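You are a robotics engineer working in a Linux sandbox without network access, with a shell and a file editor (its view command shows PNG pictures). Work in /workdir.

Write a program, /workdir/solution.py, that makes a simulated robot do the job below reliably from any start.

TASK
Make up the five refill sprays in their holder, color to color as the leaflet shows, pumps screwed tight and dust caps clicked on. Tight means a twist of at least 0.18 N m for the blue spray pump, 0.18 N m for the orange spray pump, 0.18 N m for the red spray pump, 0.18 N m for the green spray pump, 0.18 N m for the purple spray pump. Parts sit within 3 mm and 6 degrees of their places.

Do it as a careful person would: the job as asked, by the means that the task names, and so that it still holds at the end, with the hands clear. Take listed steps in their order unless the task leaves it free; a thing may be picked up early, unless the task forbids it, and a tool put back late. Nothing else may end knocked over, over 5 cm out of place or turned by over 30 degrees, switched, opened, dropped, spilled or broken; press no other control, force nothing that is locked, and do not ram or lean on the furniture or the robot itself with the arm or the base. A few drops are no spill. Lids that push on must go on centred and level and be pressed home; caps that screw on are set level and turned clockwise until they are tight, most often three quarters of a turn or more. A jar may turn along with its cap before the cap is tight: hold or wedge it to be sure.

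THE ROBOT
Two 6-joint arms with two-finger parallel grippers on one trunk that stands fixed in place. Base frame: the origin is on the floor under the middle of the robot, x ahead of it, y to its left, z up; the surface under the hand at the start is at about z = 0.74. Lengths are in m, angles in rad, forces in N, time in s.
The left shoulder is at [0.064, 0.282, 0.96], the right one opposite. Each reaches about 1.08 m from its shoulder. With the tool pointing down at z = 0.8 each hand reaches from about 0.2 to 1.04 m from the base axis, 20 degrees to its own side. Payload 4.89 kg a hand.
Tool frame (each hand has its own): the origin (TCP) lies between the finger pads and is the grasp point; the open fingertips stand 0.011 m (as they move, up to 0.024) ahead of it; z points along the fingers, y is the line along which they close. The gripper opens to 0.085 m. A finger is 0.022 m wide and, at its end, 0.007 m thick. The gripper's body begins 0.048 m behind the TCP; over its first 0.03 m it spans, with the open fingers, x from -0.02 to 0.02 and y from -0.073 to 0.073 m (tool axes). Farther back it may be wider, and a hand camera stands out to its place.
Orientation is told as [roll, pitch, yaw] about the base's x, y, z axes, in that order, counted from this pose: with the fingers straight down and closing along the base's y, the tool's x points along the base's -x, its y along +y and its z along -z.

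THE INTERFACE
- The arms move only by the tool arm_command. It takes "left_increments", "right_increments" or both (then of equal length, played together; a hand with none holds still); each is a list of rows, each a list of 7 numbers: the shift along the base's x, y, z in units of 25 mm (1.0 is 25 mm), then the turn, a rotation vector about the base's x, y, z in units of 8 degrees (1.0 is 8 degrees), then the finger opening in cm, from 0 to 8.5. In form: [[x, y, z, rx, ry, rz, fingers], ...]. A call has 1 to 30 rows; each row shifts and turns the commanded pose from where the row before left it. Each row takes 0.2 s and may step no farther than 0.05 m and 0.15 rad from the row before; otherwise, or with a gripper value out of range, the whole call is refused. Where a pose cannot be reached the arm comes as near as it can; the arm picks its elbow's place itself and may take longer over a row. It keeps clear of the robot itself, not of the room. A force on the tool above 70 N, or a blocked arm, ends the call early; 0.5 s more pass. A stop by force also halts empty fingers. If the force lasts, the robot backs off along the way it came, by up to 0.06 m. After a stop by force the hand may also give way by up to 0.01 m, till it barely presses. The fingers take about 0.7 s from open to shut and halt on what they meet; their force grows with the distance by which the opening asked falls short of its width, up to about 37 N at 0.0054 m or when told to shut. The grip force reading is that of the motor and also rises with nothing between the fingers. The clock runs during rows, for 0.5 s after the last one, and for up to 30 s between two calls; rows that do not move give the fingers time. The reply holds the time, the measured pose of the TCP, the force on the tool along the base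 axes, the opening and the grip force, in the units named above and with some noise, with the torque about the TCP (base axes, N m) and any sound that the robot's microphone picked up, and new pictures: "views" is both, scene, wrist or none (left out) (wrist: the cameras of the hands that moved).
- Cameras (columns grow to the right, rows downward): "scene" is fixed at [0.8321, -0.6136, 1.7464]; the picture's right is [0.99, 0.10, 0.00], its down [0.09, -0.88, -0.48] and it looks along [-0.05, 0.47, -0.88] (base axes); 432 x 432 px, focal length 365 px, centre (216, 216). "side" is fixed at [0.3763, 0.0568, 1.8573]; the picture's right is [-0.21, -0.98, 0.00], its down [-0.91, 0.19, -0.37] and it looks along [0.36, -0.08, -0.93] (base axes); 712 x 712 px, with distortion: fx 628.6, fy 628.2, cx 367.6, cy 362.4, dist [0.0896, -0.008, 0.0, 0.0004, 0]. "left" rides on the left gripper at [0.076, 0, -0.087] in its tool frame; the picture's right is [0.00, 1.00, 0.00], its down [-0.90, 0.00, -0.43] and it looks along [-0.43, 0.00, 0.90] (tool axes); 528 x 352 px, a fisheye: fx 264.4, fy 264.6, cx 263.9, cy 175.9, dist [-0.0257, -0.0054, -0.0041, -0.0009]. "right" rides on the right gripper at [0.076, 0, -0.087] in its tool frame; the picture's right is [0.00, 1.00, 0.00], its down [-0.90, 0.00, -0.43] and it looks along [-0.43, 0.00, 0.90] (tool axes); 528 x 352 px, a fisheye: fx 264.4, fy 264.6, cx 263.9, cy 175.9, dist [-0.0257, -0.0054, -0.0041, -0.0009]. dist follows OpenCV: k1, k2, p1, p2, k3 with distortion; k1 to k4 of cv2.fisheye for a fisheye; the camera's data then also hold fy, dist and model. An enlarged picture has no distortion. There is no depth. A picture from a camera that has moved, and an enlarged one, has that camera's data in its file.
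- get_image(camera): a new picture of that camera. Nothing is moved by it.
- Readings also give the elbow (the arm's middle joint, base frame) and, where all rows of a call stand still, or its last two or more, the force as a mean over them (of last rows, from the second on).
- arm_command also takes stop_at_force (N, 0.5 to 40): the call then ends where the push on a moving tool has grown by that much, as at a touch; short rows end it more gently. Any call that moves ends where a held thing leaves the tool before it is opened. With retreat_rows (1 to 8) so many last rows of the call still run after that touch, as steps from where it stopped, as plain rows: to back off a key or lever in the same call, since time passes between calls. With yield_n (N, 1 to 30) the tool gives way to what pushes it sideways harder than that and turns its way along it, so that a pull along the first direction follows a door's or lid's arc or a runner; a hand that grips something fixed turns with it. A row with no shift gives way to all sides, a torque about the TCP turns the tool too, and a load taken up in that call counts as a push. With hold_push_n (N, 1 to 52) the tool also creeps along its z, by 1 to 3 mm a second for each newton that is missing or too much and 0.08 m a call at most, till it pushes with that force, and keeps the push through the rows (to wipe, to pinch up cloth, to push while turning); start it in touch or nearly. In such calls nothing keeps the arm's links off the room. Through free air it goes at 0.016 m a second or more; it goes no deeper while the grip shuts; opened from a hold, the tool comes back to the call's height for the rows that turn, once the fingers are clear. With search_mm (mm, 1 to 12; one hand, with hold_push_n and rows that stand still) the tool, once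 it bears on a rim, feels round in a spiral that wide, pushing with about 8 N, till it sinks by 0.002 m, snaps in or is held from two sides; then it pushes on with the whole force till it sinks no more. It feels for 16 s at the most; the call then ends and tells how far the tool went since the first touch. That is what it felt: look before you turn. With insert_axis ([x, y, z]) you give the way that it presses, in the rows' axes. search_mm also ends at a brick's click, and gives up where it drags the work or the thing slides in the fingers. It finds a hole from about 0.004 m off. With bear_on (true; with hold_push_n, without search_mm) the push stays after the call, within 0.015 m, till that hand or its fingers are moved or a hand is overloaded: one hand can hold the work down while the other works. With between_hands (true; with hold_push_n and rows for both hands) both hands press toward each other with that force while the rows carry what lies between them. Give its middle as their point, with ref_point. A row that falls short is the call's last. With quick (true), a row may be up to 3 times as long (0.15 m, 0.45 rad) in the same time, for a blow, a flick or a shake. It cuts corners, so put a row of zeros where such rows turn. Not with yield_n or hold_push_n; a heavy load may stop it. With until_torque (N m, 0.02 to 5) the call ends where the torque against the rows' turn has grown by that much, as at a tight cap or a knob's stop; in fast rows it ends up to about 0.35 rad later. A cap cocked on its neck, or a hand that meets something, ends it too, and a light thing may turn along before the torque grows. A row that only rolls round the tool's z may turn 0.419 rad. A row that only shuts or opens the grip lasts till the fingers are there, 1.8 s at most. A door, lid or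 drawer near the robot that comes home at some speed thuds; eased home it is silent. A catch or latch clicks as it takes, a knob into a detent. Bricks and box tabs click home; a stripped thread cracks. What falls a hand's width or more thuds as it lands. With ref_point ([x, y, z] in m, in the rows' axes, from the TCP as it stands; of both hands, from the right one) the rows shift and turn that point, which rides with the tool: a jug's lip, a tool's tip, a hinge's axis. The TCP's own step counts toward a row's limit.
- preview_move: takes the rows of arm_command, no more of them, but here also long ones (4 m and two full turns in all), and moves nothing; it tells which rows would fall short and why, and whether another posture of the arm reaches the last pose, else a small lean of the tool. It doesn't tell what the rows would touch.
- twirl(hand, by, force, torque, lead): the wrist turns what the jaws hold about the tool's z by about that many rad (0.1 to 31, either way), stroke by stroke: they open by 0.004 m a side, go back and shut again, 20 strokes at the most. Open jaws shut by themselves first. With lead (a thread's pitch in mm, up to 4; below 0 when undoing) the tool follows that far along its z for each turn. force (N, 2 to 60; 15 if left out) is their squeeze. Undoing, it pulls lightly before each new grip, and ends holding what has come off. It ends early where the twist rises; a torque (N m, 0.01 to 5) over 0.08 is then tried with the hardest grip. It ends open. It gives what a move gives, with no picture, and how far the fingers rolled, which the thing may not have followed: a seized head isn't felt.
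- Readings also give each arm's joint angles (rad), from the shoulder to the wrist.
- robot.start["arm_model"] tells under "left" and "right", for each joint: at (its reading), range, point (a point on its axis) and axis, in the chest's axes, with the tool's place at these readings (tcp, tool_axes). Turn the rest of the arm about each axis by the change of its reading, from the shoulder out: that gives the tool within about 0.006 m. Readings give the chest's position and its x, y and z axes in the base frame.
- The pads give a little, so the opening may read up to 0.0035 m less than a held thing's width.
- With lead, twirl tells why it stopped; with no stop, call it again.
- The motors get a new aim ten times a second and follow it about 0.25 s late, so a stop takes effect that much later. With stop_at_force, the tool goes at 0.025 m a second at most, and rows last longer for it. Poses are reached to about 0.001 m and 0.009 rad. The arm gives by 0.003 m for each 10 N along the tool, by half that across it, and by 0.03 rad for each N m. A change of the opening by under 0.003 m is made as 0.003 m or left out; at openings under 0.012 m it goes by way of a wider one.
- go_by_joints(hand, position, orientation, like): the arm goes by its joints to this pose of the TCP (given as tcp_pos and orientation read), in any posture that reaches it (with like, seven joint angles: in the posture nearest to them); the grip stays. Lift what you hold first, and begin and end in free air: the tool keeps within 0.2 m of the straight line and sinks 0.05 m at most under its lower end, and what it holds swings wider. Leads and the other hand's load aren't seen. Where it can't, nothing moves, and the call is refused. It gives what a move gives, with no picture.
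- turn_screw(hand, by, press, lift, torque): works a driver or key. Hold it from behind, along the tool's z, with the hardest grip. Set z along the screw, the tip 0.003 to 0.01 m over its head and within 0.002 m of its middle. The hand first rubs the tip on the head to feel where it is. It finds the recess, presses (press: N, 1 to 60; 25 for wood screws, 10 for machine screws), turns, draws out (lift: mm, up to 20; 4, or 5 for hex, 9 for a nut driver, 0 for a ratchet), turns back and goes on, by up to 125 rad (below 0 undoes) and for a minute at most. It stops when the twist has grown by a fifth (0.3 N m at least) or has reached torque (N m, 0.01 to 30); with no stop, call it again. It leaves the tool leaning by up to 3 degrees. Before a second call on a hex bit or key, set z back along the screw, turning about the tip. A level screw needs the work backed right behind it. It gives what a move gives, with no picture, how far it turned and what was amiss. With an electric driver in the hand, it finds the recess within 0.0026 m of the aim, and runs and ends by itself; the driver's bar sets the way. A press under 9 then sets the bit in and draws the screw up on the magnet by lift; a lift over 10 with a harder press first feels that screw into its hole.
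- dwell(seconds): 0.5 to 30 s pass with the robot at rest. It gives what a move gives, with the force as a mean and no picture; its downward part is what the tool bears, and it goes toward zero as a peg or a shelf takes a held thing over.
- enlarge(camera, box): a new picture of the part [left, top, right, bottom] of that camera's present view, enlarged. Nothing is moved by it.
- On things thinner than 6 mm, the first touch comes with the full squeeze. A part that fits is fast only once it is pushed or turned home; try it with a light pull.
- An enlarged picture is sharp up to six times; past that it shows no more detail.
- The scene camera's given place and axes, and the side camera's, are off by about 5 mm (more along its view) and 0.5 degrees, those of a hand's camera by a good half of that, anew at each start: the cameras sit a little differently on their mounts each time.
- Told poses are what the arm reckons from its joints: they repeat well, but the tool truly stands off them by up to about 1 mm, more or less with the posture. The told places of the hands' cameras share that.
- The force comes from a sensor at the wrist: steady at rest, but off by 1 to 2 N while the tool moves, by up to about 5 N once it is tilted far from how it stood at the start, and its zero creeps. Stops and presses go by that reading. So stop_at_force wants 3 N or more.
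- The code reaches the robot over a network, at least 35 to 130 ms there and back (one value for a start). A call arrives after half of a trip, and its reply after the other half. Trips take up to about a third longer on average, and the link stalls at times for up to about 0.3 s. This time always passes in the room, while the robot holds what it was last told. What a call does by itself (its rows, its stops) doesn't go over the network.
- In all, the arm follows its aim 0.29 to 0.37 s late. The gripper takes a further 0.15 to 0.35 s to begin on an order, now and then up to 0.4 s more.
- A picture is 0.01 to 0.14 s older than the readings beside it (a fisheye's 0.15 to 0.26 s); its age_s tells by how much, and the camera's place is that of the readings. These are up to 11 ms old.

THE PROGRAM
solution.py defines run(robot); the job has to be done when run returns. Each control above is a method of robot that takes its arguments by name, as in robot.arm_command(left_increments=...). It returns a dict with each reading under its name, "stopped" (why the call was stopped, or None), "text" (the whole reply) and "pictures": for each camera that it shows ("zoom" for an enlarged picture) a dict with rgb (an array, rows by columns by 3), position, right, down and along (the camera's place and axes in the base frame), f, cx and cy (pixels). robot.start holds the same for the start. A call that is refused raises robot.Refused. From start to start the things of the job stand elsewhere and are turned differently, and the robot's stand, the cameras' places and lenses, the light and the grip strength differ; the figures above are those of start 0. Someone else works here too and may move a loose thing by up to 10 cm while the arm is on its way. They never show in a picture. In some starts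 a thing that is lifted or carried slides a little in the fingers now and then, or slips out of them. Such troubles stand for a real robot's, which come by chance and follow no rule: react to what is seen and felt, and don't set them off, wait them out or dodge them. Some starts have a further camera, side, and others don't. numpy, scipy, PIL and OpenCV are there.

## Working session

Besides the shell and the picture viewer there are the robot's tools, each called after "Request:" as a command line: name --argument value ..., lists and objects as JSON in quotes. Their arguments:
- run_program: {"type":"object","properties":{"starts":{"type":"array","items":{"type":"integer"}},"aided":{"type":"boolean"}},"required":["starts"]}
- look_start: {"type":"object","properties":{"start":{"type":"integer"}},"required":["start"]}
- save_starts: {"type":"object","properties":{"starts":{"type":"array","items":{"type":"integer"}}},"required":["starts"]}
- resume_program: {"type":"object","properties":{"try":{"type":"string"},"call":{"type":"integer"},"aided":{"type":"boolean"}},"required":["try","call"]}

Start 0 reads:
t: 0.0
left_tcp_pos: [0.6098, 0.3029, 1.0127]
left_orientation: [0.0, 0.0, 0.0]
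left_force: [0.0, 0.0, 0.0]
left_moment: [0.0, 0.0, 0.0]
left_grip_width: 0.0851
left_finger_force: 0.1
left_joint angles: [-0.031, 0.175, 0.0, 1.717, 1.892, 1.571, -0.031]
left_elbow: [0.1339, 0.415, 1.3781]
right_tcp_pos: [0.5686, -0.3099, 1.0953]
right_orientation: [0.0, 0.0, 0.0]
right_force: [0.0, 0.0, 0.0]
right_moment: [0.0, 0.0, 0.0]
right_grip_width: 0.0851
right_finger_force: 0.1
right_joint angles: [-0.047, 0.033, 0.0, 1.66, 1.691, 1.571, -0.047]
right_elbow: [0.0739, -0.414, 1.385]
chest position: [0.0001, -0.0, 0.96]
chest axes: [[1.0, 0.0004, 0.0], [-0.0004, 1.0, 0.0], [0.0, 0.0, 1.0]]
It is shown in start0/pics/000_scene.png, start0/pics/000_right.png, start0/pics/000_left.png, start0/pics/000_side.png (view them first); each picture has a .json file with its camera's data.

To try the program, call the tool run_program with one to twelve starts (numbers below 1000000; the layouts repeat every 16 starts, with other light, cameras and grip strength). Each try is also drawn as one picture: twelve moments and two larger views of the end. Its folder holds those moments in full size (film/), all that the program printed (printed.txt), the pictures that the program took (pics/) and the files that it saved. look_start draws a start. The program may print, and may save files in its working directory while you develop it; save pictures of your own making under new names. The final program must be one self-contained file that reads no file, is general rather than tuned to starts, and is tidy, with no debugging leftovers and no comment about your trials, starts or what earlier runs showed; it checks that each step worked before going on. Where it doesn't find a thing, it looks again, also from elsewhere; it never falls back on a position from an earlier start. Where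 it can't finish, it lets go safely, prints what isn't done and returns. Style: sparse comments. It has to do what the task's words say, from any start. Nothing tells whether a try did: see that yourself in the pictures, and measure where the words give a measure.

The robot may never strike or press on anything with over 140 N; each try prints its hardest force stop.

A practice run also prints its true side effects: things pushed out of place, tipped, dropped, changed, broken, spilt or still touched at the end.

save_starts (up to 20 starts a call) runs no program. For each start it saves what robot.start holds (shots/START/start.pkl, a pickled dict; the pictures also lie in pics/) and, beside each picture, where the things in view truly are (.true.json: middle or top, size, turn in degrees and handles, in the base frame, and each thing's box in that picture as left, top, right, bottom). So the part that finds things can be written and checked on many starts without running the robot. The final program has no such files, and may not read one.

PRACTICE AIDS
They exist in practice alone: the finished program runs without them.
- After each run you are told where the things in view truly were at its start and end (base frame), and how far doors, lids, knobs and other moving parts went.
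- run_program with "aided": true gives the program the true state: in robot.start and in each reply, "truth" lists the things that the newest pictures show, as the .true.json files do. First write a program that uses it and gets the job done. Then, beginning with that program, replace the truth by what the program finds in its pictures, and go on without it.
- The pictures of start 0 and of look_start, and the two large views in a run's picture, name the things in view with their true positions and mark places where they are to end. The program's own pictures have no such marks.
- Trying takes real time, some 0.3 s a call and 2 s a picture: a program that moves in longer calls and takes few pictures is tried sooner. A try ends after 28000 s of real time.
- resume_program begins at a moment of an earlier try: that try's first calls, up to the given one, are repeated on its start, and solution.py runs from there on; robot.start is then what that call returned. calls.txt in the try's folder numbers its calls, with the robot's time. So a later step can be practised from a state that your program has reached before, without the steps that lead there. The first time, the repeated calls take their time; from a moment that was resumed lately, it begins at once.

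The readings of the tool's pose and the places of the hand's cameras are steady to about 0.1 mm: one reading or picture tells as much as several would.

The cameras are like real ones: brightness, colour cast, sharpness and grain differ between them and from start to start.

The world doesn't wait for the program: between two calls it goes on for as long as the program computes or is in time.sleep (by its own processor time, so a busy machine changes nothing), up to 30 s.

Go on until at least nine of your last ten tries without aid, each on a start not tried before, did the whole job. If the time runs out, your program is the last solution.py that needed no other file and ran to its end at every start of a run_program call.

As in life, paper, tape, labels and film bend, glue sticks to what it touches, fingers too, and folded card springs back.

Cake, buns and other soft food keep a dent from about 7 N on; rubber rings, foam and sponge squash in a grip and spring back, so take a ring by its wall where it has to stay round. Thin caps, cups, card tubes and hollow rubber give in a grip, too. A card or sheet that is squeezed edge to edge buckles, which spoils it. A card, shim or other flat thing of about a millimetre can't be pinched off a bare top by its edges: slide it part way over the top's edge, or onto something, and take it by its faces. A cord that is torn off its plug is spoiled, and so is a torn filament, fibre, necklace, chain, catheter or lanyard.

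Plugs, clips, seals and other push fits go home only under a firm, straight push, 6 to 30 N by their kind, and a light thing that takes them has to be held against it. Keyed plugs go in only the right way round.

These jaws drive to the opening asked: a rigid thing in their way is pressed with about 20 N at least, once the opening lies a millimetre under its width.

```bash
cd /workdir; ls -laR . | head -50; for f in start0/pics/*.json; do echo $f; cat $f; echo; done; nproc; free -g; python3 -c "import cv2, scipy, numpy; print(cv2.__version__, scipy.__version__, numpy.__version__)"
```

```text
.:
total 16
drwxr-xr-x  4 agent agent 4096 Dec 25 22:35 .
drwxr-xr-x 22 root  root  4096 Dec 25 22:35 ..
drwxr-xr-x  2 agent agent 4096 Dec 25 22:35 pics
drwxr-xr-x  3 agent agent 4096 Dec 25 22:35 start0

./pics:
total 8
drwxr-xr-x 2 agent agent 4096 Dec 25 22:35 .
drwxr-xr-x 4 agent agent 4096 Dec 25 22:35 ..

./start0:
total 12
drwxr-xr-x 3 agent agent 4096 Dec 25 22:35 .
drwxr-xr-x 4 agent agent 4096 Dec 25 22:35 ..
drwxr-xr-x 2 agent agent 4096 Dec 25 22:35 pics

./start0/pics:
total 1564
drwxr-xr-x 2 agent agent   4096 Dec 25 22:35 .
drwxr-xr-x 3 agent agent   4096 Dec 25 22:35 ..
-rw-r--r-- 1 agent agent    273 Jan  1  1970 000_left.json
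-rw-r--r-- 1 agent agent 252073 Jan  1  1970 000_left.png
-rw-r--r-- 1 agent agent    272 Jan  1  1970 000_right.json
-rw-r--r-- 1 agent agent 278502 Jan  1  1970 000_right.png
-rw-r--r-- 1 agent agent    198 Jan  1  1970 000_scene.json
-rw-r--r-- 1 agent agent 310694 Jan  1  1970 000_scene.png
-rw-r--r-- 1 agent agent    272 Jan  1  1970 000_side.json
-rw-r--r-- 1 agent agent 730207 Jan  1  1970 000_side.png
start0/pics/000_left.json
{"position": [0.5342, 0.3032, 1.1002], "right": [-0.0004, 1.0, -0.001], "down": [0.903, 0.0007, 0.4298], "along": [0.4298, -0.0007, -0.903], "f": 264.4, "cx": 263.9, "cy": 175.9, "fy": 264.6, "dist": [-0.0257, -0.0054, -0.0041, -0.0009], "model": "fisheye", "age_s": 0.219}
start0/pics/000_right.json
{"position": [0.4926, -0.3098, 1.1817], "right": [-0.0005, 1.0, 0.0], "down": [0.9029, 0.0004, 0.4297], "along": [0.4297, 0.0002, -0.9029], "f": 264.4, "cx": 263.9, "cy": 175.9, "fy": 264.6, "dist": [-0.0257, -0.0054, -0.0041, -0.0009], "model": "fisheye", "age_s": 0.188}
start0/pics/000_scene.json
{"position": [0.8321, -0.6136, 1.7464], "right": [0.9947, 0.1025, 0.0], "down": [0.0902, -0.8752, -0.4753], "along": [-0.0487, 0.4728, -0.8798], "f": 365.3, "cx": 216.0, "cy": 216.0, "age_s": 0.137}
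start0/pics/000_side.json
{"position": [0.3763, 0.0568, 1.8573], "right": [-0.2057, -0.9786, 0.0], "down": [-0.9083, 0.1909, -0.3722], "along": [0.3642, -0.0766, -0.9281], "f": 628.6, "cx": 367.6, "cy": 362.4, "fy": 628.2, "dist": [0.0896, -0.008, 0.0, 0.0004, 0], "model": "radial", "age_s": 0.12}
2
               total        used        free      shared  buff/cache   available
Mem:               3           0           3           0           0           3
Swap:              0           0           0
4.12.0 1.16.1 2.3.5
```

View /workdir/start0/pics/000_scene.png

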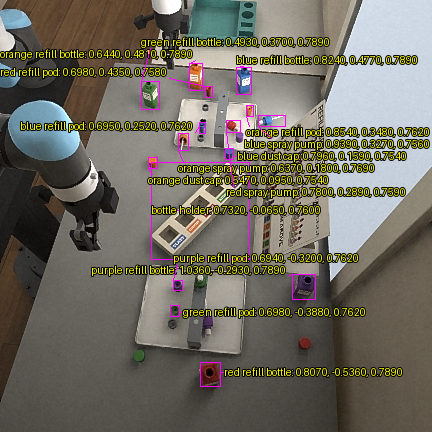

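View /workdir/start0/pics/000_side.png

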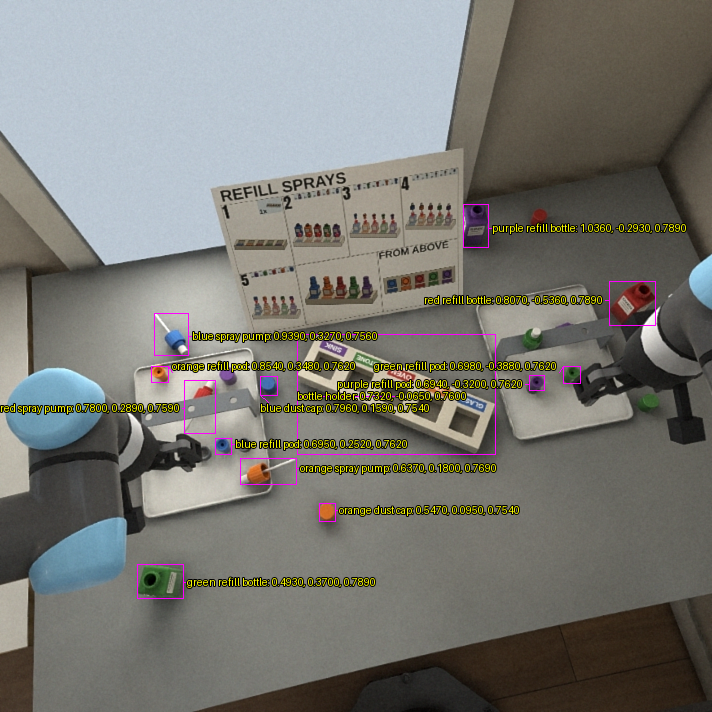

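View /workdir/start0/pics/000_left.png

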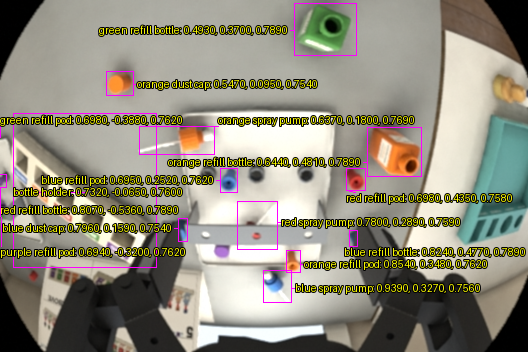

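View /workdir/start0/pics/000_right.png

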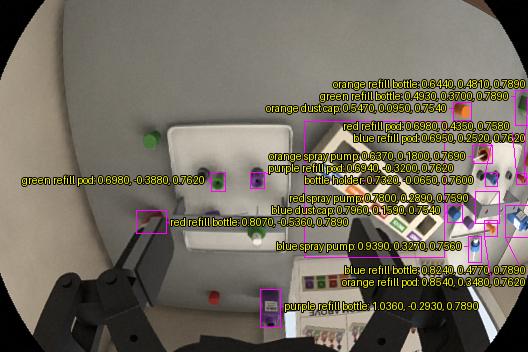

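Request:
save_starts --starts '[0,1,2,3,4,5,6,7,8,9,10,11,12,13,14,15]'

```text
shots/0: start.pkl, pics/000_scene.true.json, pics/000_right.true.json, pics/000_left.true.json, pics/000_side.true.json
shots/1: start.pkl, pics/000_scene.true.json, pics/000_right.true.json, pics/000_left.true.json, pics/000_side.true.json
shots/2: start.pkl, pics/000_scene.true.json, pics/000_right.true.json, pics/000_left.true.json, pics/000_side.true.json
shots/3: start.pkl, pics/000_scene.true.json, pics/000_right.true.json, pics/000_left.true.json, pics/000_side.true.json
shots/4: start.pkl, pics/000_scene.true.json, pics/000_right.true.json, pics/000_left.true.json, pics/000_side.true.json
shots/5: start.pkl, pics/000_scene.true.json, pics/000_right.true.json, pics/000_left.true.json, pics/000_side.true.json
shots/6: start.pkl, pics/000_scene.true.json, pics/000_right.true.json, pics/000_left.true.json, pics/000_side.true.json
shots/7: start.pkl, pics/000_scene.true.json, pics/000_right.true.json, pics/000_left.true.json, pics/000_side.true.json
shots/8: start.pkl, pics/000_scene.true.json, pics/000_right.true.json, pics/000_left.true.json, pics/000_side.true.json
shots/9: start.pkl, pics/000_scene.true.json, pics/000_right.true.json, pics/000_left.true.json, pics/000_side.true.json
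shots/10: start.pkl, pics/000_scene.true.json, pics/000_right.true.json, pics/000_left.true.json, pics/000_side.true.json
shots/11: start.pkl, pics/000_scene.true.json, pics/000_right.true.json, pics/000_left.true.json, pics/000_side.true.json
shots/12: start.pkl, pics/000_scene.true.json, pics/000_right.true.json, pics/000_left.true.json, pics/000_side.true.json
shots/13: start.pkl, pics/000_scene.true.json, pics/000_right.true.json, pics/000_left.true.json, pics/000_side.true.json
shots/14: start.pkl, pics/000_scene.true.json, pics/000_right.true.json, pics/000_left.true.json, pics/000_side.true.json
shots/15: start.pkl, pics/000_scene.true.json, pics/000_right.true.json, pics/000_left.true.json, pics/000_side.true.json
```

```bash
cd /workdir; ls shots/0 shots/0/pics; python3 -c "
import json
for c in ['scene','side','left','right']:
    d=json.load(open(f'shots/0/pics/000_{c}.true.json'))
    print(c)
    for t in (d if isinstance(d,list) else d.items()): print('  ',t)
"; python3 -c "
import pickle
s=pickle.load(open('shots/0/start.pkl','rb'))
for k,v in s.items():
    if k=='pictures':
        for c,p in v.items(): print(c,{a:(b if a!='rgb' else b.shape) for a,b in p.items()})
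    else: print(k,v)
"
```

```text
shots/0:
pics
start.pkl

shots/0/pics:
000_left.json
000_left.png
000_left.true.json
000_right.json
000_right.png
000_right.true.json
000_scene.json
000_scene.png
000_scene.true.json
000_side.json
000_side.png
000_side.true.json
scene
   ('time_s', 0.0)
   ('things', [{'name': 'bottle holder', 'centre': [0.732, -0.065, 0.76], 'size': [0.35, 0.09, 0.04], 'yaw': 55.0, 'tilt': 0, 'foot_top_z': [0.74, 0.78], 'box': [151, 162, 249, 259]}, {'name': 'blue refill bottle', 'centre': [0.824, 0.477, 0.789], 'size': [0.042, 0.042, 0.098], 'yaw': -152.0, 'tilt': 0, 'foot_top_z': [0.74, 0.838], 'box': [236, 67, 251, 94]}, {'name': 'blue refill pod', 'centre': [0.695, 0.252, 0.762], 'size': [0.023, 0.023, 0.037], 'yaw': 13.0, 'tilt': 0, 'foot_top_z': [0.744, 0.781], 'box': [199, 122, 205, 133]}, {'name': 'orange refill bottle', 'centre': [0.644, 0.481, 0.789], 'size': [0.042, 0.042, 0.098], 'yaw': 175.0, 'tilt': 0, 'foot_top_z': [0.74, 0.838], 'box': [189, 63, 202, 90]}, {'name': 'orange refill pod', 'centre': [0.854, 0.348, 0.762], 'size': [0.023, 0.023, 0.037], 'yaw': 101.0, 'tilt': 0, 'foot_top_z': [0.744, 0.781], 'box': [246, 105, 253, 116]}, {'name': 'red refill bottle', 'centre': [0.807, -0.536, 0.789], 'size': [0.042, 0.042, 0.098], 'yaw': 108.0, 'tilt': 0, 'foot_top_z': [0.74, 0.838], 'box': [200, 362, 220, 386]}, {'name': 'red refill pod', 'centre': [0.698, 0.435, 0.758], 'size': [0.023, 0.023, 0.037], 'yaw': -115.0, 'tilt': 0, 'foot_top_z': [0.74, 0.777], 'box': [205, 86, 212, 97]}, {'name': 'green refill bottle', 'centre': [0.493, 0.37, 0.789], 'size': [0.042, 0.042, 0.098], 'yaw': -19.0, 'tilt': 0, 'foot_top_z': [0.74, 0.838], 'box': [141, 81, 159, 109]}, {'name': 'green refill pod', 'centre': [0.698, -0.388, 0.762], 'size': [0.023, 0.023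, 0.037], 'yaw': 47.0, 'tilt': 0, 'foot_top_z': [0.744, 0.781], 'box': [170, 305, 179, 316]}, {'name': 'purple refill bottle', 'centre': [1.036, -0.293, 0.789], 'size': [0.042, 0.042, 0.098], 'yaw': 174.0, 'tilt': 0, 'foot_top_z': [0.74, 0.838], 'box': [292, 274, 315, 299]}, {'name': 'purple refill pod', 'centre': [0.694, -0.32, 0.762], 'size': [0.023, 0.023, 0.037], 'yaw': -90.0, 'tilt': 0, 'foot_top_z': [0.744, 0.781], 'box': [173, 280, 182, 290]}, {'name': 'blue spray pump', 'centre': [0.939, 0.327, 0.756], 'size': [0.031, 0.031, 0.106], 'yaw': -153.0, 'tilt': 90, 'foot_top_z': [0.74, 0.771], 'box': [258, 115, 285, 126]}, {'name': 'blue dust cap', 'centre': [0.796, 0.159, 0.754], 'size': [0.027, 0.027, 0.028], 'yaw': -92.0, 'tilt': 0, 'foot_top_z': [0.74, 0.768], 'box': [225, 148, 233, 159]}, {'name': 'orange spray pump', 'centre': [0.637, 0.18, 0.769], 'size': [0.031, 0.031, 0.106], 'yaw': 65.0, 'tilt': 111, 'foot_top_z': [0.733, 0.805], 'box': [178, 133, 188, 150]}, {'name': 'orange dust cap', 'centre': [0.547, 0.095, 0.754], 'size': [0.027, 0.027, 0.028], 'yaw': 28.0, 'tilt': 0, 'foot_top_z': [0.74, 0.768], 'box': [148, 157, 157, 168]}, {'name': 'red spray pump', 'centre': [0.78, 0.289, 0.759], 'size': [0.031, 0.031, 0.106], 'yaw': -124.0, 'tilt': 90, 'foot_top_z': [0.741, 0.777], 'box': [226, 120, 240, 132]}])
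side
   ('time_s', 0.0)
   ('things', [{'name': 'bottle holder', 'centre': [0.732, -0.065, 0.76], 'size': [0.35, 0.09, 0.04], 'yaw': 55.0, 'tilt': 0, 'foot_top_z': [0.74, 0.78], 'box': [297, 334, 495, 454]}, {'name': 'blue refill bottle', 'centre': [0.824, 0.477, 0.789], 'size': [0.042, 0.042, 0.098], 'yaw': -152.0, 'tilt': 0, 'foot_top_z': [0.74, 0.838]}, {'name': 'blue refill pod', 'centre': [0.695, 0.252, 0.762], 'size': [0.023, 0.023, 0.037], 'yaw': 13.0, 'tilt': 0, 'foot_top_z': [0.744, 0.781], 'box': [215, 438, 231, 454]}, {'name': 'orange refill bottle', 'centre': [0.644, 0.481, 0.789], 'size': [0.042, 0.042, 0.098], 'yaw': 175.0, 'tilt': 0, 'foot_top_z': [0.74, 0.838]}, {'name': 'orange refill pod', 'centre': [0.854, 0.348, 0.762], 'size': [0.023, 0.023, 0.037], 'yaw': 101.0, 'tilt': 0, 'foot_top_z': [0.744, 0.781], 'box': [151, 366, 168, 382]}, {'name': 'red refill bottle', 'centre': [0.807, -0.536, 0.789], 'size': [0.042, 0.042, 0.098], 'yaw': 108.0, 'tilt': 0, 'foot_top_z': [0.74, 0.838], 'box': [609, 281, 655, 325]}, {'name': 'red refill pod', 'centre': [0.698, 0.435, 0.758], 'size': [0.023, 0.023, 0.037], 'yaw': -115.0, 'tilt': 0, 'foot_top_z': [0.74, 0.777]}, {'name': 'green refill bottle', 'centre': [0.493, 0.37, 0.789], 'size': [0.042, 0.042, 0.098], 'yaw': -19.0, 'tilt': 0, 'foot_top_z': [0.74, 0.838], 'box': [137, 564, 183, 598]}, {'name': 'green refill pod', 'centre': [0.698, -0.388, 0.762], 'size': [0.023, 0.023, 0.037], 'yaw': 47.0, 'tilt': 0, 'foot_top_z': [0.744, 0.781], 'box': [563, 366, 580, 383]}, {'name': 'purple refill bottle', 'centre': [1.036, -0.293, 0.789], 'size': [0.042, 0.042, 0.098], 'yaw': 174.0, 'tilt': 0, 'foot_top_z': [0.74, 0.838], 'box': [463, 204, 488, 247]}, {'name': 'purple refill pod', 'centre': [0.694, -0.32, 0.762], 'size':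 [0.023, 0.023, 0.037], 'yaw': -90.0, 'tilt': 0, 'foot_top_z': [0.744, 0.781], 'box': [529, 375, 544, 390]}, {'name': 'blue spray pump', 'centre': [0.939, 0.327, 0.756], 'size': [0.031, 0.031, 0.106], 'yaw': -153.0, 'tilt': 90, 'foot_top_z': [0.74, 0.771], 'box': [154, 313, 188, 355]}, {'name': 'blue dust cap', 'centre': [0.796, 0.159, 0.754], 'size': [0.027, 0.027, 0.028], 'yaw': -92.0, 'tilt': 0, 'foot_top_z': [0.74, 0.768], 'box': [260, 376, 277, 395]}, {'name': 'orange spray pump', 'centre': [0.637, 0.18, 0.769], 'size': [0.031, 0.031, 0.106], 'yaw': 65.0, 'tilt': 111, 'foot_top_z': [0.733, 0.805], 'box': [240, 458, 296, 484]}, {'name': 'orange dust cap', 'centre': [0.547, 0.095, 0.754], 'size': [0.027, 0.027, 0.028], 'yaw': 28.0, 'tilt': 0, 'foot_top_z': [0.74, 0.768], 'box': [319, 503, 335, 521]}, {'name': 'red spray pump', 'centre': [0.78, 0.289, 0.759], 'size': [0.031, 0.031, 0.106], 'yaw': -124.0, 'tilt': 90, 'foot_top_z': [0.741, 0.777], 'box': [184, 380, 215, 433]}])
left
   ('time_s', 0.0)
   ('things', [{'name': 'bottle holder', 'centre': [0.732, -0.065, 0.76], 'size': [0.35, 0.09, 0.04], 'yaw': 55.0, 'tilt': 0, 'foot_top_z': [0.74, 0.78], 'box': [13, 113, 156, 267]}, {'name': 'blue refill bottle', 'centre': [0.824, 0.477, 0.789], 'size': [0.042, 0.042, 0.098], 'yaw': -152.0, 'tilt': 0, 'foot_top_z': [0.74, 0.838], 'box': [349, 230, 357, 246]}, {'name': 'blue refill pod', 'centre': [0.695, 0.252, 0.762], 'size': [0.023, 0.023, 0.037], 'yaw': 13.0, 'tilt': 0, 'foot_top_z': [0.744, 0.781], 'box': [220, 168, 237, 192]}, {'name': 'orange refill bottle', 'centre': [0.644, 0.481, 0.789], 'size': [0.042, 0.042, 0.098], 'yaw': 175.0, 'tilt': 0, 'foot_top_z': [0.74, 0.838], 'box': [367, 127, 421, 176]}, {'name': 'orange refill pod', 'centre': [0.854, 0.348, 0.762], 'size':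 [0.023, 0.023, 0.037], 'yaw': 101.0, 'tilt': 0, 'foot_top_z': [0.744, 0.781], 'box': [286, 250, 300, 272]}, {'name': 'red refill bottle', 'centre': [0.807, -0.536, 0.789], 'size': [0.042, 0.042, 0.098], 'yaw': 108.0, 'tilt': 0, 'foot_top_z': [0.74, 0.838], 'box': [-19, 208, -6, 231]}, {'name': 'red refill pod', 'centre': [0.698, 0.435, 0.758], 'size': [0.023, 0.023, 0.037], 'yaw': -115.0, 'tilt': 0, 'foot_top_z': [0.74, 0.777], 'box': [346, 168, 365, 190]}, {'name': 'green refill bottle', 'centre': [0.493, 0.37, 0.789], 'size': [0.042, 0.042, 0.098], 'yaw': -19.0, 'tilt': 0, 'foot_top_z': [0.74, 0.838], 'box': [294, 3, 356, 55]}, {'name': 'green refill pod', 'centre': [0.698, -0.388, 0.762], 'size': [0.023, 0.023, 0.037], 'yaw': 47.0, 'tilt': 0, 'foot_top_z': [0.744, 0.781], 'box': [-12, 174, -2, 188]}, {'name': 'purple refill bottle', 'centre': [1.036, -0.293, 0.789], 'size': [0.042, 0.042, 0.098], 'yaw': 174.0, 'tilt': 0, 'foot_top_z': [0.74, 0.838]}, {'name': 'purple refill pod', 'centre': [0.694, -0.32, 0.762], 'size': [0.023, 0.023, 0.037], 'yaw': -90.0, 'tilt': 0, 'foot_top_z': [0.744, 0.781], 'box': [-3, 174, 6, 187]}, {'name': 'blue spray pump', 'centre': [0.939, 0.327, 0.756], 'size': [0.031, 0.031, 0.106], 'yaw': -153.0, 'tilt': 90, 'foot_top_z': [0.74, 0.771], 'box': [263, 270, 291, 302]}, {'name': 'blue dust cap', 'centre': [0.796, 0.159, 0.754], 'size': [0.027, 0.027, 0.028], 'yaw': -92.0, 'tilt': 0, 'foot_top_z': [0.74, 0.768], 'box': [178, 218, 187, 241]}, {'name': 'orange spray pump', 'centre': [0.637, 0.18, 0.769], 'size': [0.031, 0.031, 0.106], 'yaw': 65.0, 'tilt': 111, 'foot_top_z': [0.733, 0.805], 'box': [139, 126, 214, 154]}, {'name': 'orange dust cap', 'centre': [0.547, 0.095, 0.754], 'size': [0.027, 0.027, 0.028], 'yaw': 28.0, 'tilt': 0, 'foot_top_z':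 [0.74, 0.768], 'box': [106, 71, 133, 95]}, {'name': 'red spray pump', 'centre': [0.78, 0.289, 0.759], 'size': [0.031, 0.031, 0.106], 'yaw': -124.0, 'tilt': 90, 'foot_top_z': [0.741, 0.777], 'box': [237, 201, 277, 249]}])
right
   ('time_s', 0.0)
   ('things', [{'name': 'bottle holder', 'centre': [0.732, -0.065, 0.76], 'size': [0.35, 0.09, 0.04], 'yaw': 55.0, 'tilt': 0, 'foot_top_z': [0.74, 0.78], 'box': [304, 121, 444, 257]}, {'name': 'blue refill bottle', 'centre': [0.824, 0.477, 0.789], 'size': [0.042, 0.042, 0.098], 'yaw': -152.0, 'tilt': 0, 'foot_top_z': [0.74, 0.838], 'box': [505, 205, 531, 237]}, {'name': 'blue refill pod', 'centre': [0.695, 0.252, 0.762], 'size': [0.023, 0.023, 0.037], 'yaw': 13.0, 'tilt': 0, 'foot_top_z': [0.744, 0.781], 'box': [485, 172, 497, 186]}, {'name': 'orange refill bottle', 'centre': [0.644, 0.481, 0.789], 'size': [0.042, 0.042, 0.098], 'yaw': 175.0, 'tilt': 0, 'foot_top_z': [0.74, 0.838], 'box': [524, 152, 548, 177]}, {'name': 'orange refill pod', 'centre': [0.854, 0.348, 0.762], 'size': [0.023, 0.023, 0.037], 'yaw': 101.0, 'tilt': 0, 'foot_top_z': [0.744, 0.781], 'box': [484, 220, 497, 236]}, {'name': 'red refill bottle', 'centre': [0.807, -0.536, 0.789], 'size': [0.042, 0.042, 0.098], 'yaw': 108.0, 'tilt': 0, 'foot_top_z': [0.74, 0.838], 'box': [136, 210, 166, 233]}, {'name': 'red refill pod', 'centre': [0.698, 0.435, 0.758], 'size': [0.023, 0.023, 0.037], 'yaw': -115.0, 'tilt': 0, 'foot_top_z': [0.74, 0.777], 'box': [516, 173, 526, 184]}, {'name': 'green refill bottle', 'centre': [0.493, 0.37, 0.789], 'size': [0.042, 0.042, 0.098], 'yaw': -19.0, 'tilt': 0, 'foot_top_z': [0.74, 0.838], 'box': [515, 90, 545, 125]}, {'name': 'green refill pod', 'centre': [0.698, -0.388, 0.762], 'size': [0.023, 0.023, 0.037], 'yaw': 47.0, 'tilt': 0, 'foot_top_z':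 [0.744, 0.781], 'box': [211, 172, 225, 191]}, {'name': 'purple refill bottle', 'centre': [1.036, -0.293, 0.789], 'size': [0.042, 0.042, 0.098], 'yaw': 174.0, 'tilt': 0, 'foot_top_z': [0.74, 0.838], 'box': [260, 289, 280, 327]}, {'name': 'purple refill pod', 'centre': [0.694, -0.32, 0.762], 'size': [0.023, 0.023, 0.037], 'yaw': -90.0, 'tilt': 0, 'foot_top_z': [0.744, 0.781], 'box': [250, 172, 264, 188]}, {'name': 'blue spray pump', 'centre': [0.939, 0.327, 0.756], 'size': [0.031, 0.031, 0.106], 'yaw': -153.0, 'tilt': 90, 'foot_top_z': [0.74, 0.771], 'box': [468, 236, 481, 262]}, {'name': 'blue dust cap', 'centre': [0.796, 0.159, 0.754], 'size': [0.027, 0.027, 0.028], 'yaw': -92.0, 'tilt': 0, 'foot_top_z': [0.74, 0.768], 'box': [447, 205, 462, 222]}, {'name': 'orange spray pump', 'centre': [0.637, 0.18, 0.769], 'size': [0.031, 0.031, 0.106], 'yaw': 65.0, 'tilt': 111, 'foot_top_z': [0.733, 0.805], 'box': [472, 145, 492, 163]}, {'name': 'orange dust cap', 'centre': [0.547, 0.095, 0.754], 'size': [0.027, 0.027, 0.028], 'yaw': 28.0, 'tilt': 0, 'foot_top_z': [0.74, 0.768], 'box': [453, 102, 471, 120]}, {'name': 'red spray pump', 'centre': [0.78, 0.289, 0.759], 'size': [0.031, 0.031, 0.106], 'yaw': -124.0, 'tilt': 90, 'foot_top_z': [0.741, 0.777], 'box': [475, 191, 499, 223]}])
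stopped None
text t: 0.0
left_tcp_pos: [0.6098, 0.3029, 1.0127]
left_orientation: [0.0, 0.0, 0.0]
left_force: [0.0, 0.0, 0.0]
left_moment: [0.0, 0.0, 0.0]
left_grip_width: 0.0851
left_finger_force: 0.1
left_joint angles: [-0.031, 0.175, 0.0, 1.717, 1.892, 1.571, -0.031]
left_elbow: [0.1339, 0.415, 1.3781]
right_tcp_pos: [0.5686, -0.3099, 1.0953]
right_orientation: [0.0, 0.0, 0.0]
right_force: [0.0, 0.0, 0.0]
right_moment: [0.0, 0.0, 0.0]
right_grip_width: 0.0851
right_finger_force: 0.1
right_joint angles: [-0.047, 0.033, 0.0, 1.66, 1.691, 1.571, -0.047]
right_elbow: [0.0739, -0.414, 1.385]
chest position: [0.0001, -0.0, 0.96]
chest axes: [[1.0, 0.0004, 0.0], [-0.0004, 1.0, 0.0], [0.0, 0.0, 1.0]]
t 0.0
left_tcp_pos [0.6098, 0.3029, 1.0127]
left_orientation [0.0, 0.0, 0.0]
left_force [0.0, 0.0, 0.0]
left_moment [0.0, 0.0, 0.0]
left_grip_width 0.0851
left_finger_force 0.1
left_joint angles [-0.031, 0.175, 0.0, 1.717, 1.892, 1.571, -0.031]
left_elbow [0.1339, 0.415, 1.3781]
right_tcp_pos [0.5686, -0.3099, 1.0953]
right_orientation [0.0, 0.0, 0.0]
right_force [0.0, 0.0, 0.0]
right_moment [0.0, 0.0, 0.0]
right_grip_width 0.0851
right_finger_force 0.1
right_joint angles [-0.047, 0.033, 0.0, 1.66, 1.691, 1.571, -0.047]
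right_elbow [0.0739, -0.414, 1.385]
chest position [0.0001, -0.0, 0.96]
chest axes [[1.0, 0.0004, 0.0], [-0.0004, 1.0, 0.0], [0.0, 0.0, 1.0]]
scene {'position': array([ 0.8321, -0.6136,  1.7464]), 'right': array([0.9947, 0.1025, 0.    ]), 'down': array([ 0.0902, -0.8752, -0.4753]), 'along': array([-0.0487,  0.4728, -0.8798]), 'f': 365.3, 'cx': 216.0, 'cy': 216.0, 'age_s': 0.137, 'rgb': (432, 432, 3)}
right {'position': array([ 0.4926, -0.3098,  1.1817]), 'right': array([-5.e-04,  1.e+00,  0.e+00]), 'down': array([9.029e-01, 4.000e-04, 4.297e-01]), 'along': array([ 4.297e-01,  2.000e-04, -9.029e-01]), 'f': 264.4, 'cx': 263.9, 'cy': 175.9, 'fy': 264.6, 'dist': array([-0.0257, -0.0054, -0.0041, -0.0009]), 'model': 'fisheye', 'age_s': 0.188, 'rgb': (352, 528, 3)}
left {'position': array([0.5342, 0.3032, 1.1002]), 'right': array([-4.e-04,  1.e+00, -1.e-03]), 'down': array([9.030e-01, 7.000e-04, 4.298e-01]), 'along': array([ 4.298e-01, -7.000e-04, -9.030e-01]), 'f': 264.4, 'cx': 263.9, 'cy': 175.9, 'fy': 264.6, 'dist': array([-0.0257, -0.0054, -0.0041, -0.0009]), 'model': 'fisheye', 'age_s': 0.219, 'rgb': (352, 528, 3)}
side {'position': array([0.3763, 0.0568, 1.8573]), 'right': array([-0.2057, -0.9786,  0.    ]), 'down': array([-0.9083,  0.1909, -0.3722]), 'along': array([ 0.3642, -0.0766, -0.9281]), 'f': 628.6, 'cx': 367.6, 'cy': 362.4, 'fy': 628.2, 'dist': array([ 0.0896, -0.008 ,  0.    ,  0.0004,  0.    ]), 'model': 'radial', 'age_s': 0.12, 'rgb': (712, 712, 3)}
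arm_model {'left': {'at': [-0.03107, 0.17523, 0.0, 1.71653, 1.89194, 1.5701, -0.03089], 'range': [[-2.96706, 2.96706], [-1.65806, 1.95477], [0.0, 0.0], [0.03491, 2.86234], [-1.15192, 4.76475], [-2.96706, 2.96706], [-3.05433, 3.05433]], 'point': [[0.06, 0.42, 0.0], [0.0643, 0.2821, 0.0], [0.0643, 0.2821, 0.0], [0.1343, 0.4153, 0.4185], [0.5061, 0.4268, 0.2948], [0.51, 0.2999, 0.2948], [0.61, 0.3029, 0.1948]], 'axis': [[0.0, 0.0, -1.0], [-0.031, 0.9995, 0.0], [0.0, 0.0, 0.0], [-0.031, 0.9995, 0.0], [0.031, -0.9995, 0.0], [0.9995, 0.031, 0.0], [-0.0001, 0.0008, 1.0]], 'slides': [False, False, False, False, False, False, False], 'tcp': [0.61, 0.3028, 0.0527], 'tool_axes': [[-1.0, -0.0001, -0.0001], [-0.0001, 1.0, -0.0008], [0.0001, -0.0008, -1.0]]}, 'right': {'at': [-0.04747, 0.03246, 0.0, 1.65946, 1.69157, 1.57097, -0.04782], 'range': [[-2.96706, 2.96706], [-1.65806, 1.95477], [0.0, 0.0], [0.03491, 2.86234], [-1.15192, 4.76475], [-2.96706, 2.96706], [-3.05433, 3.05433]], 'point': [[0.06, -0.42, 0.0], [0.0666, -0.2822, 0.0], [0.0666, -0.2822, 0.0], [0.0741, -0.4137, 0.4248], [0.4628, -0.4321, 0.3774], [0.4688, -0.3053, 0.3774], [0.5687, -0.3101, 0.2774]], 'axis': [[0.0, 0.0, 1.0], [0.0475, 0.9989, 0.0], [0.0, 0.0, 0.0], [0.0475, 0.9989, 0.0], [-0.0475, -0.9989, 0.0], [-0.9989, 0.0475, 0.0004], [-0.0004, -0.0001, -1.0]], 'slides': [False, False, False, False, False, False, False], 'tcp': [0.5686, -0.3101, 0.1353], 'tool_axes': [[-1.0, -0.0003, 0.0004], [-0.0003, 1.0, -0.0001], [-0.0004, -0.0001, -1.0]]}}
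```

```bash
cd /workdir; mkdir -p dev v; cat > dev/u.py <<'E'
import json, pickle, numpy as np, cv2, glob, os
from PIL import Image
def truth(s):
    out={}
    for c in ['scene','side','left','right']:
        f=f'/workdir/shots/{s}/pics/000_{c}.true.json'
        if os.path.exists(f):
            for t in json.load(open(f))['things']: out[t['name']]=t
    return out
def start(s): return pickle.load(open(f'/workdir/shots/{s}/start.pkl','rb'))
def save(name,rgb,k=1):
    if k!=1: rgb=cv2.resize(rgb,None,fx=k,fy=k,interpolation=cv2.INTER_CUBIC)
    Image.fromarray(np.ascontiguousarray(rgb)).save('/workdir/v/'+name+'.png')
def grid(ims,n):
    h=max(i.shape[0] for i in ims); w=max(i.shape[1] for i in ims)
    r=(len(ims)+n-1)//n
    o=np.zeros((r*h,n*w,3),np.uint8)
    for k,i in enumerate(ims): o[k//n*h:k//n*h+i.shape[0],k%n*w:k%n*w+i.shape[1]]=i
    return o
E
cd dev; python3 -c "
from u import *
s=start(0)
save('a',s['pictures']['side']['rgb'][130:620,100:712],2.5)
save('b',grid([start(i)['pictures']['side']['rgb'] for i in range(1,5)],2))
for i in range(16):
    t=truth(i); s=start(i)
    print(i,len(t),s['left_tcp_pos'],s['right_tcp_pos'],s['chest position'],[ (c,p['rgb'].shape[:2],np.round(p['position'],2).tolist(),p['f'],p.get('model')) for c,p in s['pictures'].items() if c in('scene','side')])
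"
```

```text
0 16 [0.6098, 0.3029, 1.0127] [0.5686, -0.3099, 1.0953] [0.0001, -0.0, 0.96] [('scene', (432, 432), [0.83, -0.61, 1.75], 365.3, None), ('side', (712, 712), [0.38, 0.06, 1.86], 628.6, 'radial')]
1 16 [0.5511, 0.4494, 1.0729] [0.5437, -0.1359, 1.0877] [-0.0, -0.0, 0.9599] [('scene', (432, 432), [0.84, 1.26, 1.63], 526.7, None), ('side', (712, 712), [0.41, 0.23, 1.9], 658.5, 'radial')]
2 16 [0.6722, 0.4166, 1.0833] [0.5494, -0.1115, 1.0269] [0.0001, -0.0002, 0.9599] [('scene', (432, 432), [0.89, 0.71, 1.63], 422.1, None), ('side', (712, 712), [0.26, 0.02, 2.19], 835.6, 'radial')]
3 16 [0.6477, 0.1702, 1.0339] [0.5713, -0.3499, 1.0472] [0.0, -0.0, 0.9599] [('scene', (432, 432), [0.86, 0.82, 1.47], 501.8, None), ('side', (712, 712), [0.47, -0.22, 1.94], 662.4, 'radial')]
4 16 [0.636, 0.1823, 1.0022] [0.6115, -0.3396, 1.069] [-0.0, 0.0001, 0.9601] [('scene', (432, 432), [1.0, 0.57, 1.62], 394.9, None), ('side', (712, 712), [0.39, -0.26, 1.89], 581.6, 'radial')]
5 16 [0.5527, 0.2476, 0.9965] [0.6347, -0.266, 1.0932] [0.0001, 0.0, 0.9599] [('scene', (432, 432), [0.71, 0.84, 1.43], 468.6, None), ('side', (712, 712), [0.34, 0.06, 1.91], 737.6, 'radial')]
6 16 [0.63, 0.2916, 1.0096] [0.5311, -0.1785, 1.0206] [-0.0002, 0.0002, 0.9601] [('scene', (432, 432), [1.0, 0.95, 1.4], 452.8, None), ('side', (712, 712), [0.34, 0.3, 2.19], 841.2, 'radial')]
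7 16 [0.5181, 0.213, 1.0533] [0.5636, -0.3398, 1.0847] [-0.0, 0.0001, 0.96] [('scene', (432, 432), [0.83, 0.82, 1.4], 457.9, None), ('side', (712, 712), [0.44, -0.13, 1.86], 646.8, 'radial')]
8 16 [0.5227, 0.3497, 1.0651] [0.5578, -0.0555, 1.0301] [0.0001, 0.0001, 0.96] [('scene', (432, 432), [0.0, 1.08, 1.57], 496.5, None), ('side', (712, 712), [0.47, 0.37, 1.83], 624.6, 'radial')]
9 16 [0.5288, 0.1872, 1.0995] [0.7227, -0.3507, 1.0087] [0.0001, -0.0001, 0.9598] [('scene', (432, 432), [0.43, 0.8, 1.58], 485.6, None), ('side', (712, 712), [0.76, 0.13, 1.96], 573.8, 'radial')]
10 16 [0.5369, 0.1612, 1.0339] [0.4856, -0.2799, 1.1006] [0.0001, 0.0001, 0.96] [('scene', (432, 432), [1.06, 1.08, 1.81], 547.3, None), ('side', (712, 712), [0.54, -0.24, 1.9], 584.9, 'radial')]
11 16 [0.655, 0.289, 1.0742] [0.6358, -0.2974, 1.0053] [-0.0, -0.0001, 0.9601] [('scene', (432, 432), [0.26, 1.12, 1.6], 593.5, None), ('side', (712, 712), [0.5, -0.1, 1.85], 578.7, 'radial')]
12 16 [0.6909, 0.3903, 1.046] [0.6089, -0.1687, 1.0506] [-0.0, -0.0001, 0.96] [('scene', (432, 432), [0.91, -0.43, 1.65], 398.0, None), ('side', (712, 712), [0.46, 0.09, 1.82], 583.4, 'radial')]
13 16 [0.6242, 0.3017, 1.0842] [0.5974, -0.2163, 1.0201] [-0.0002, 0.0001, 0.9603] [('scene', (432, 432), [0.19, 1.13, 1.66], 592.6, None), ('side', (712, 712), [0.58, -0.01, 1.88], 659.3, 'radial')]
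14 16 [0.6519, 0.1469, 1.0274] [0.5999, -0.3397, 0.9951] [0.0001, -0.0001, 0.9601] [('scene', (432, 432), [0.81, 0.76, 1.54], 416.9, None), ('side', (712, 712), [0.28, 0.83, 1.2], 807.0, 'radial')]
15 16 [0.5454, 0.3143, 1.0146] [0.6307, -0.1991, 1.0465] [0.0002, 0.0001, 0.96] [('scene', (432, 432), [0.87, 0.7, 1.75], 421.3, None), ('side', (712, 712), [0.37, 0.4, 2.23], 930.7, 'radial')]
```

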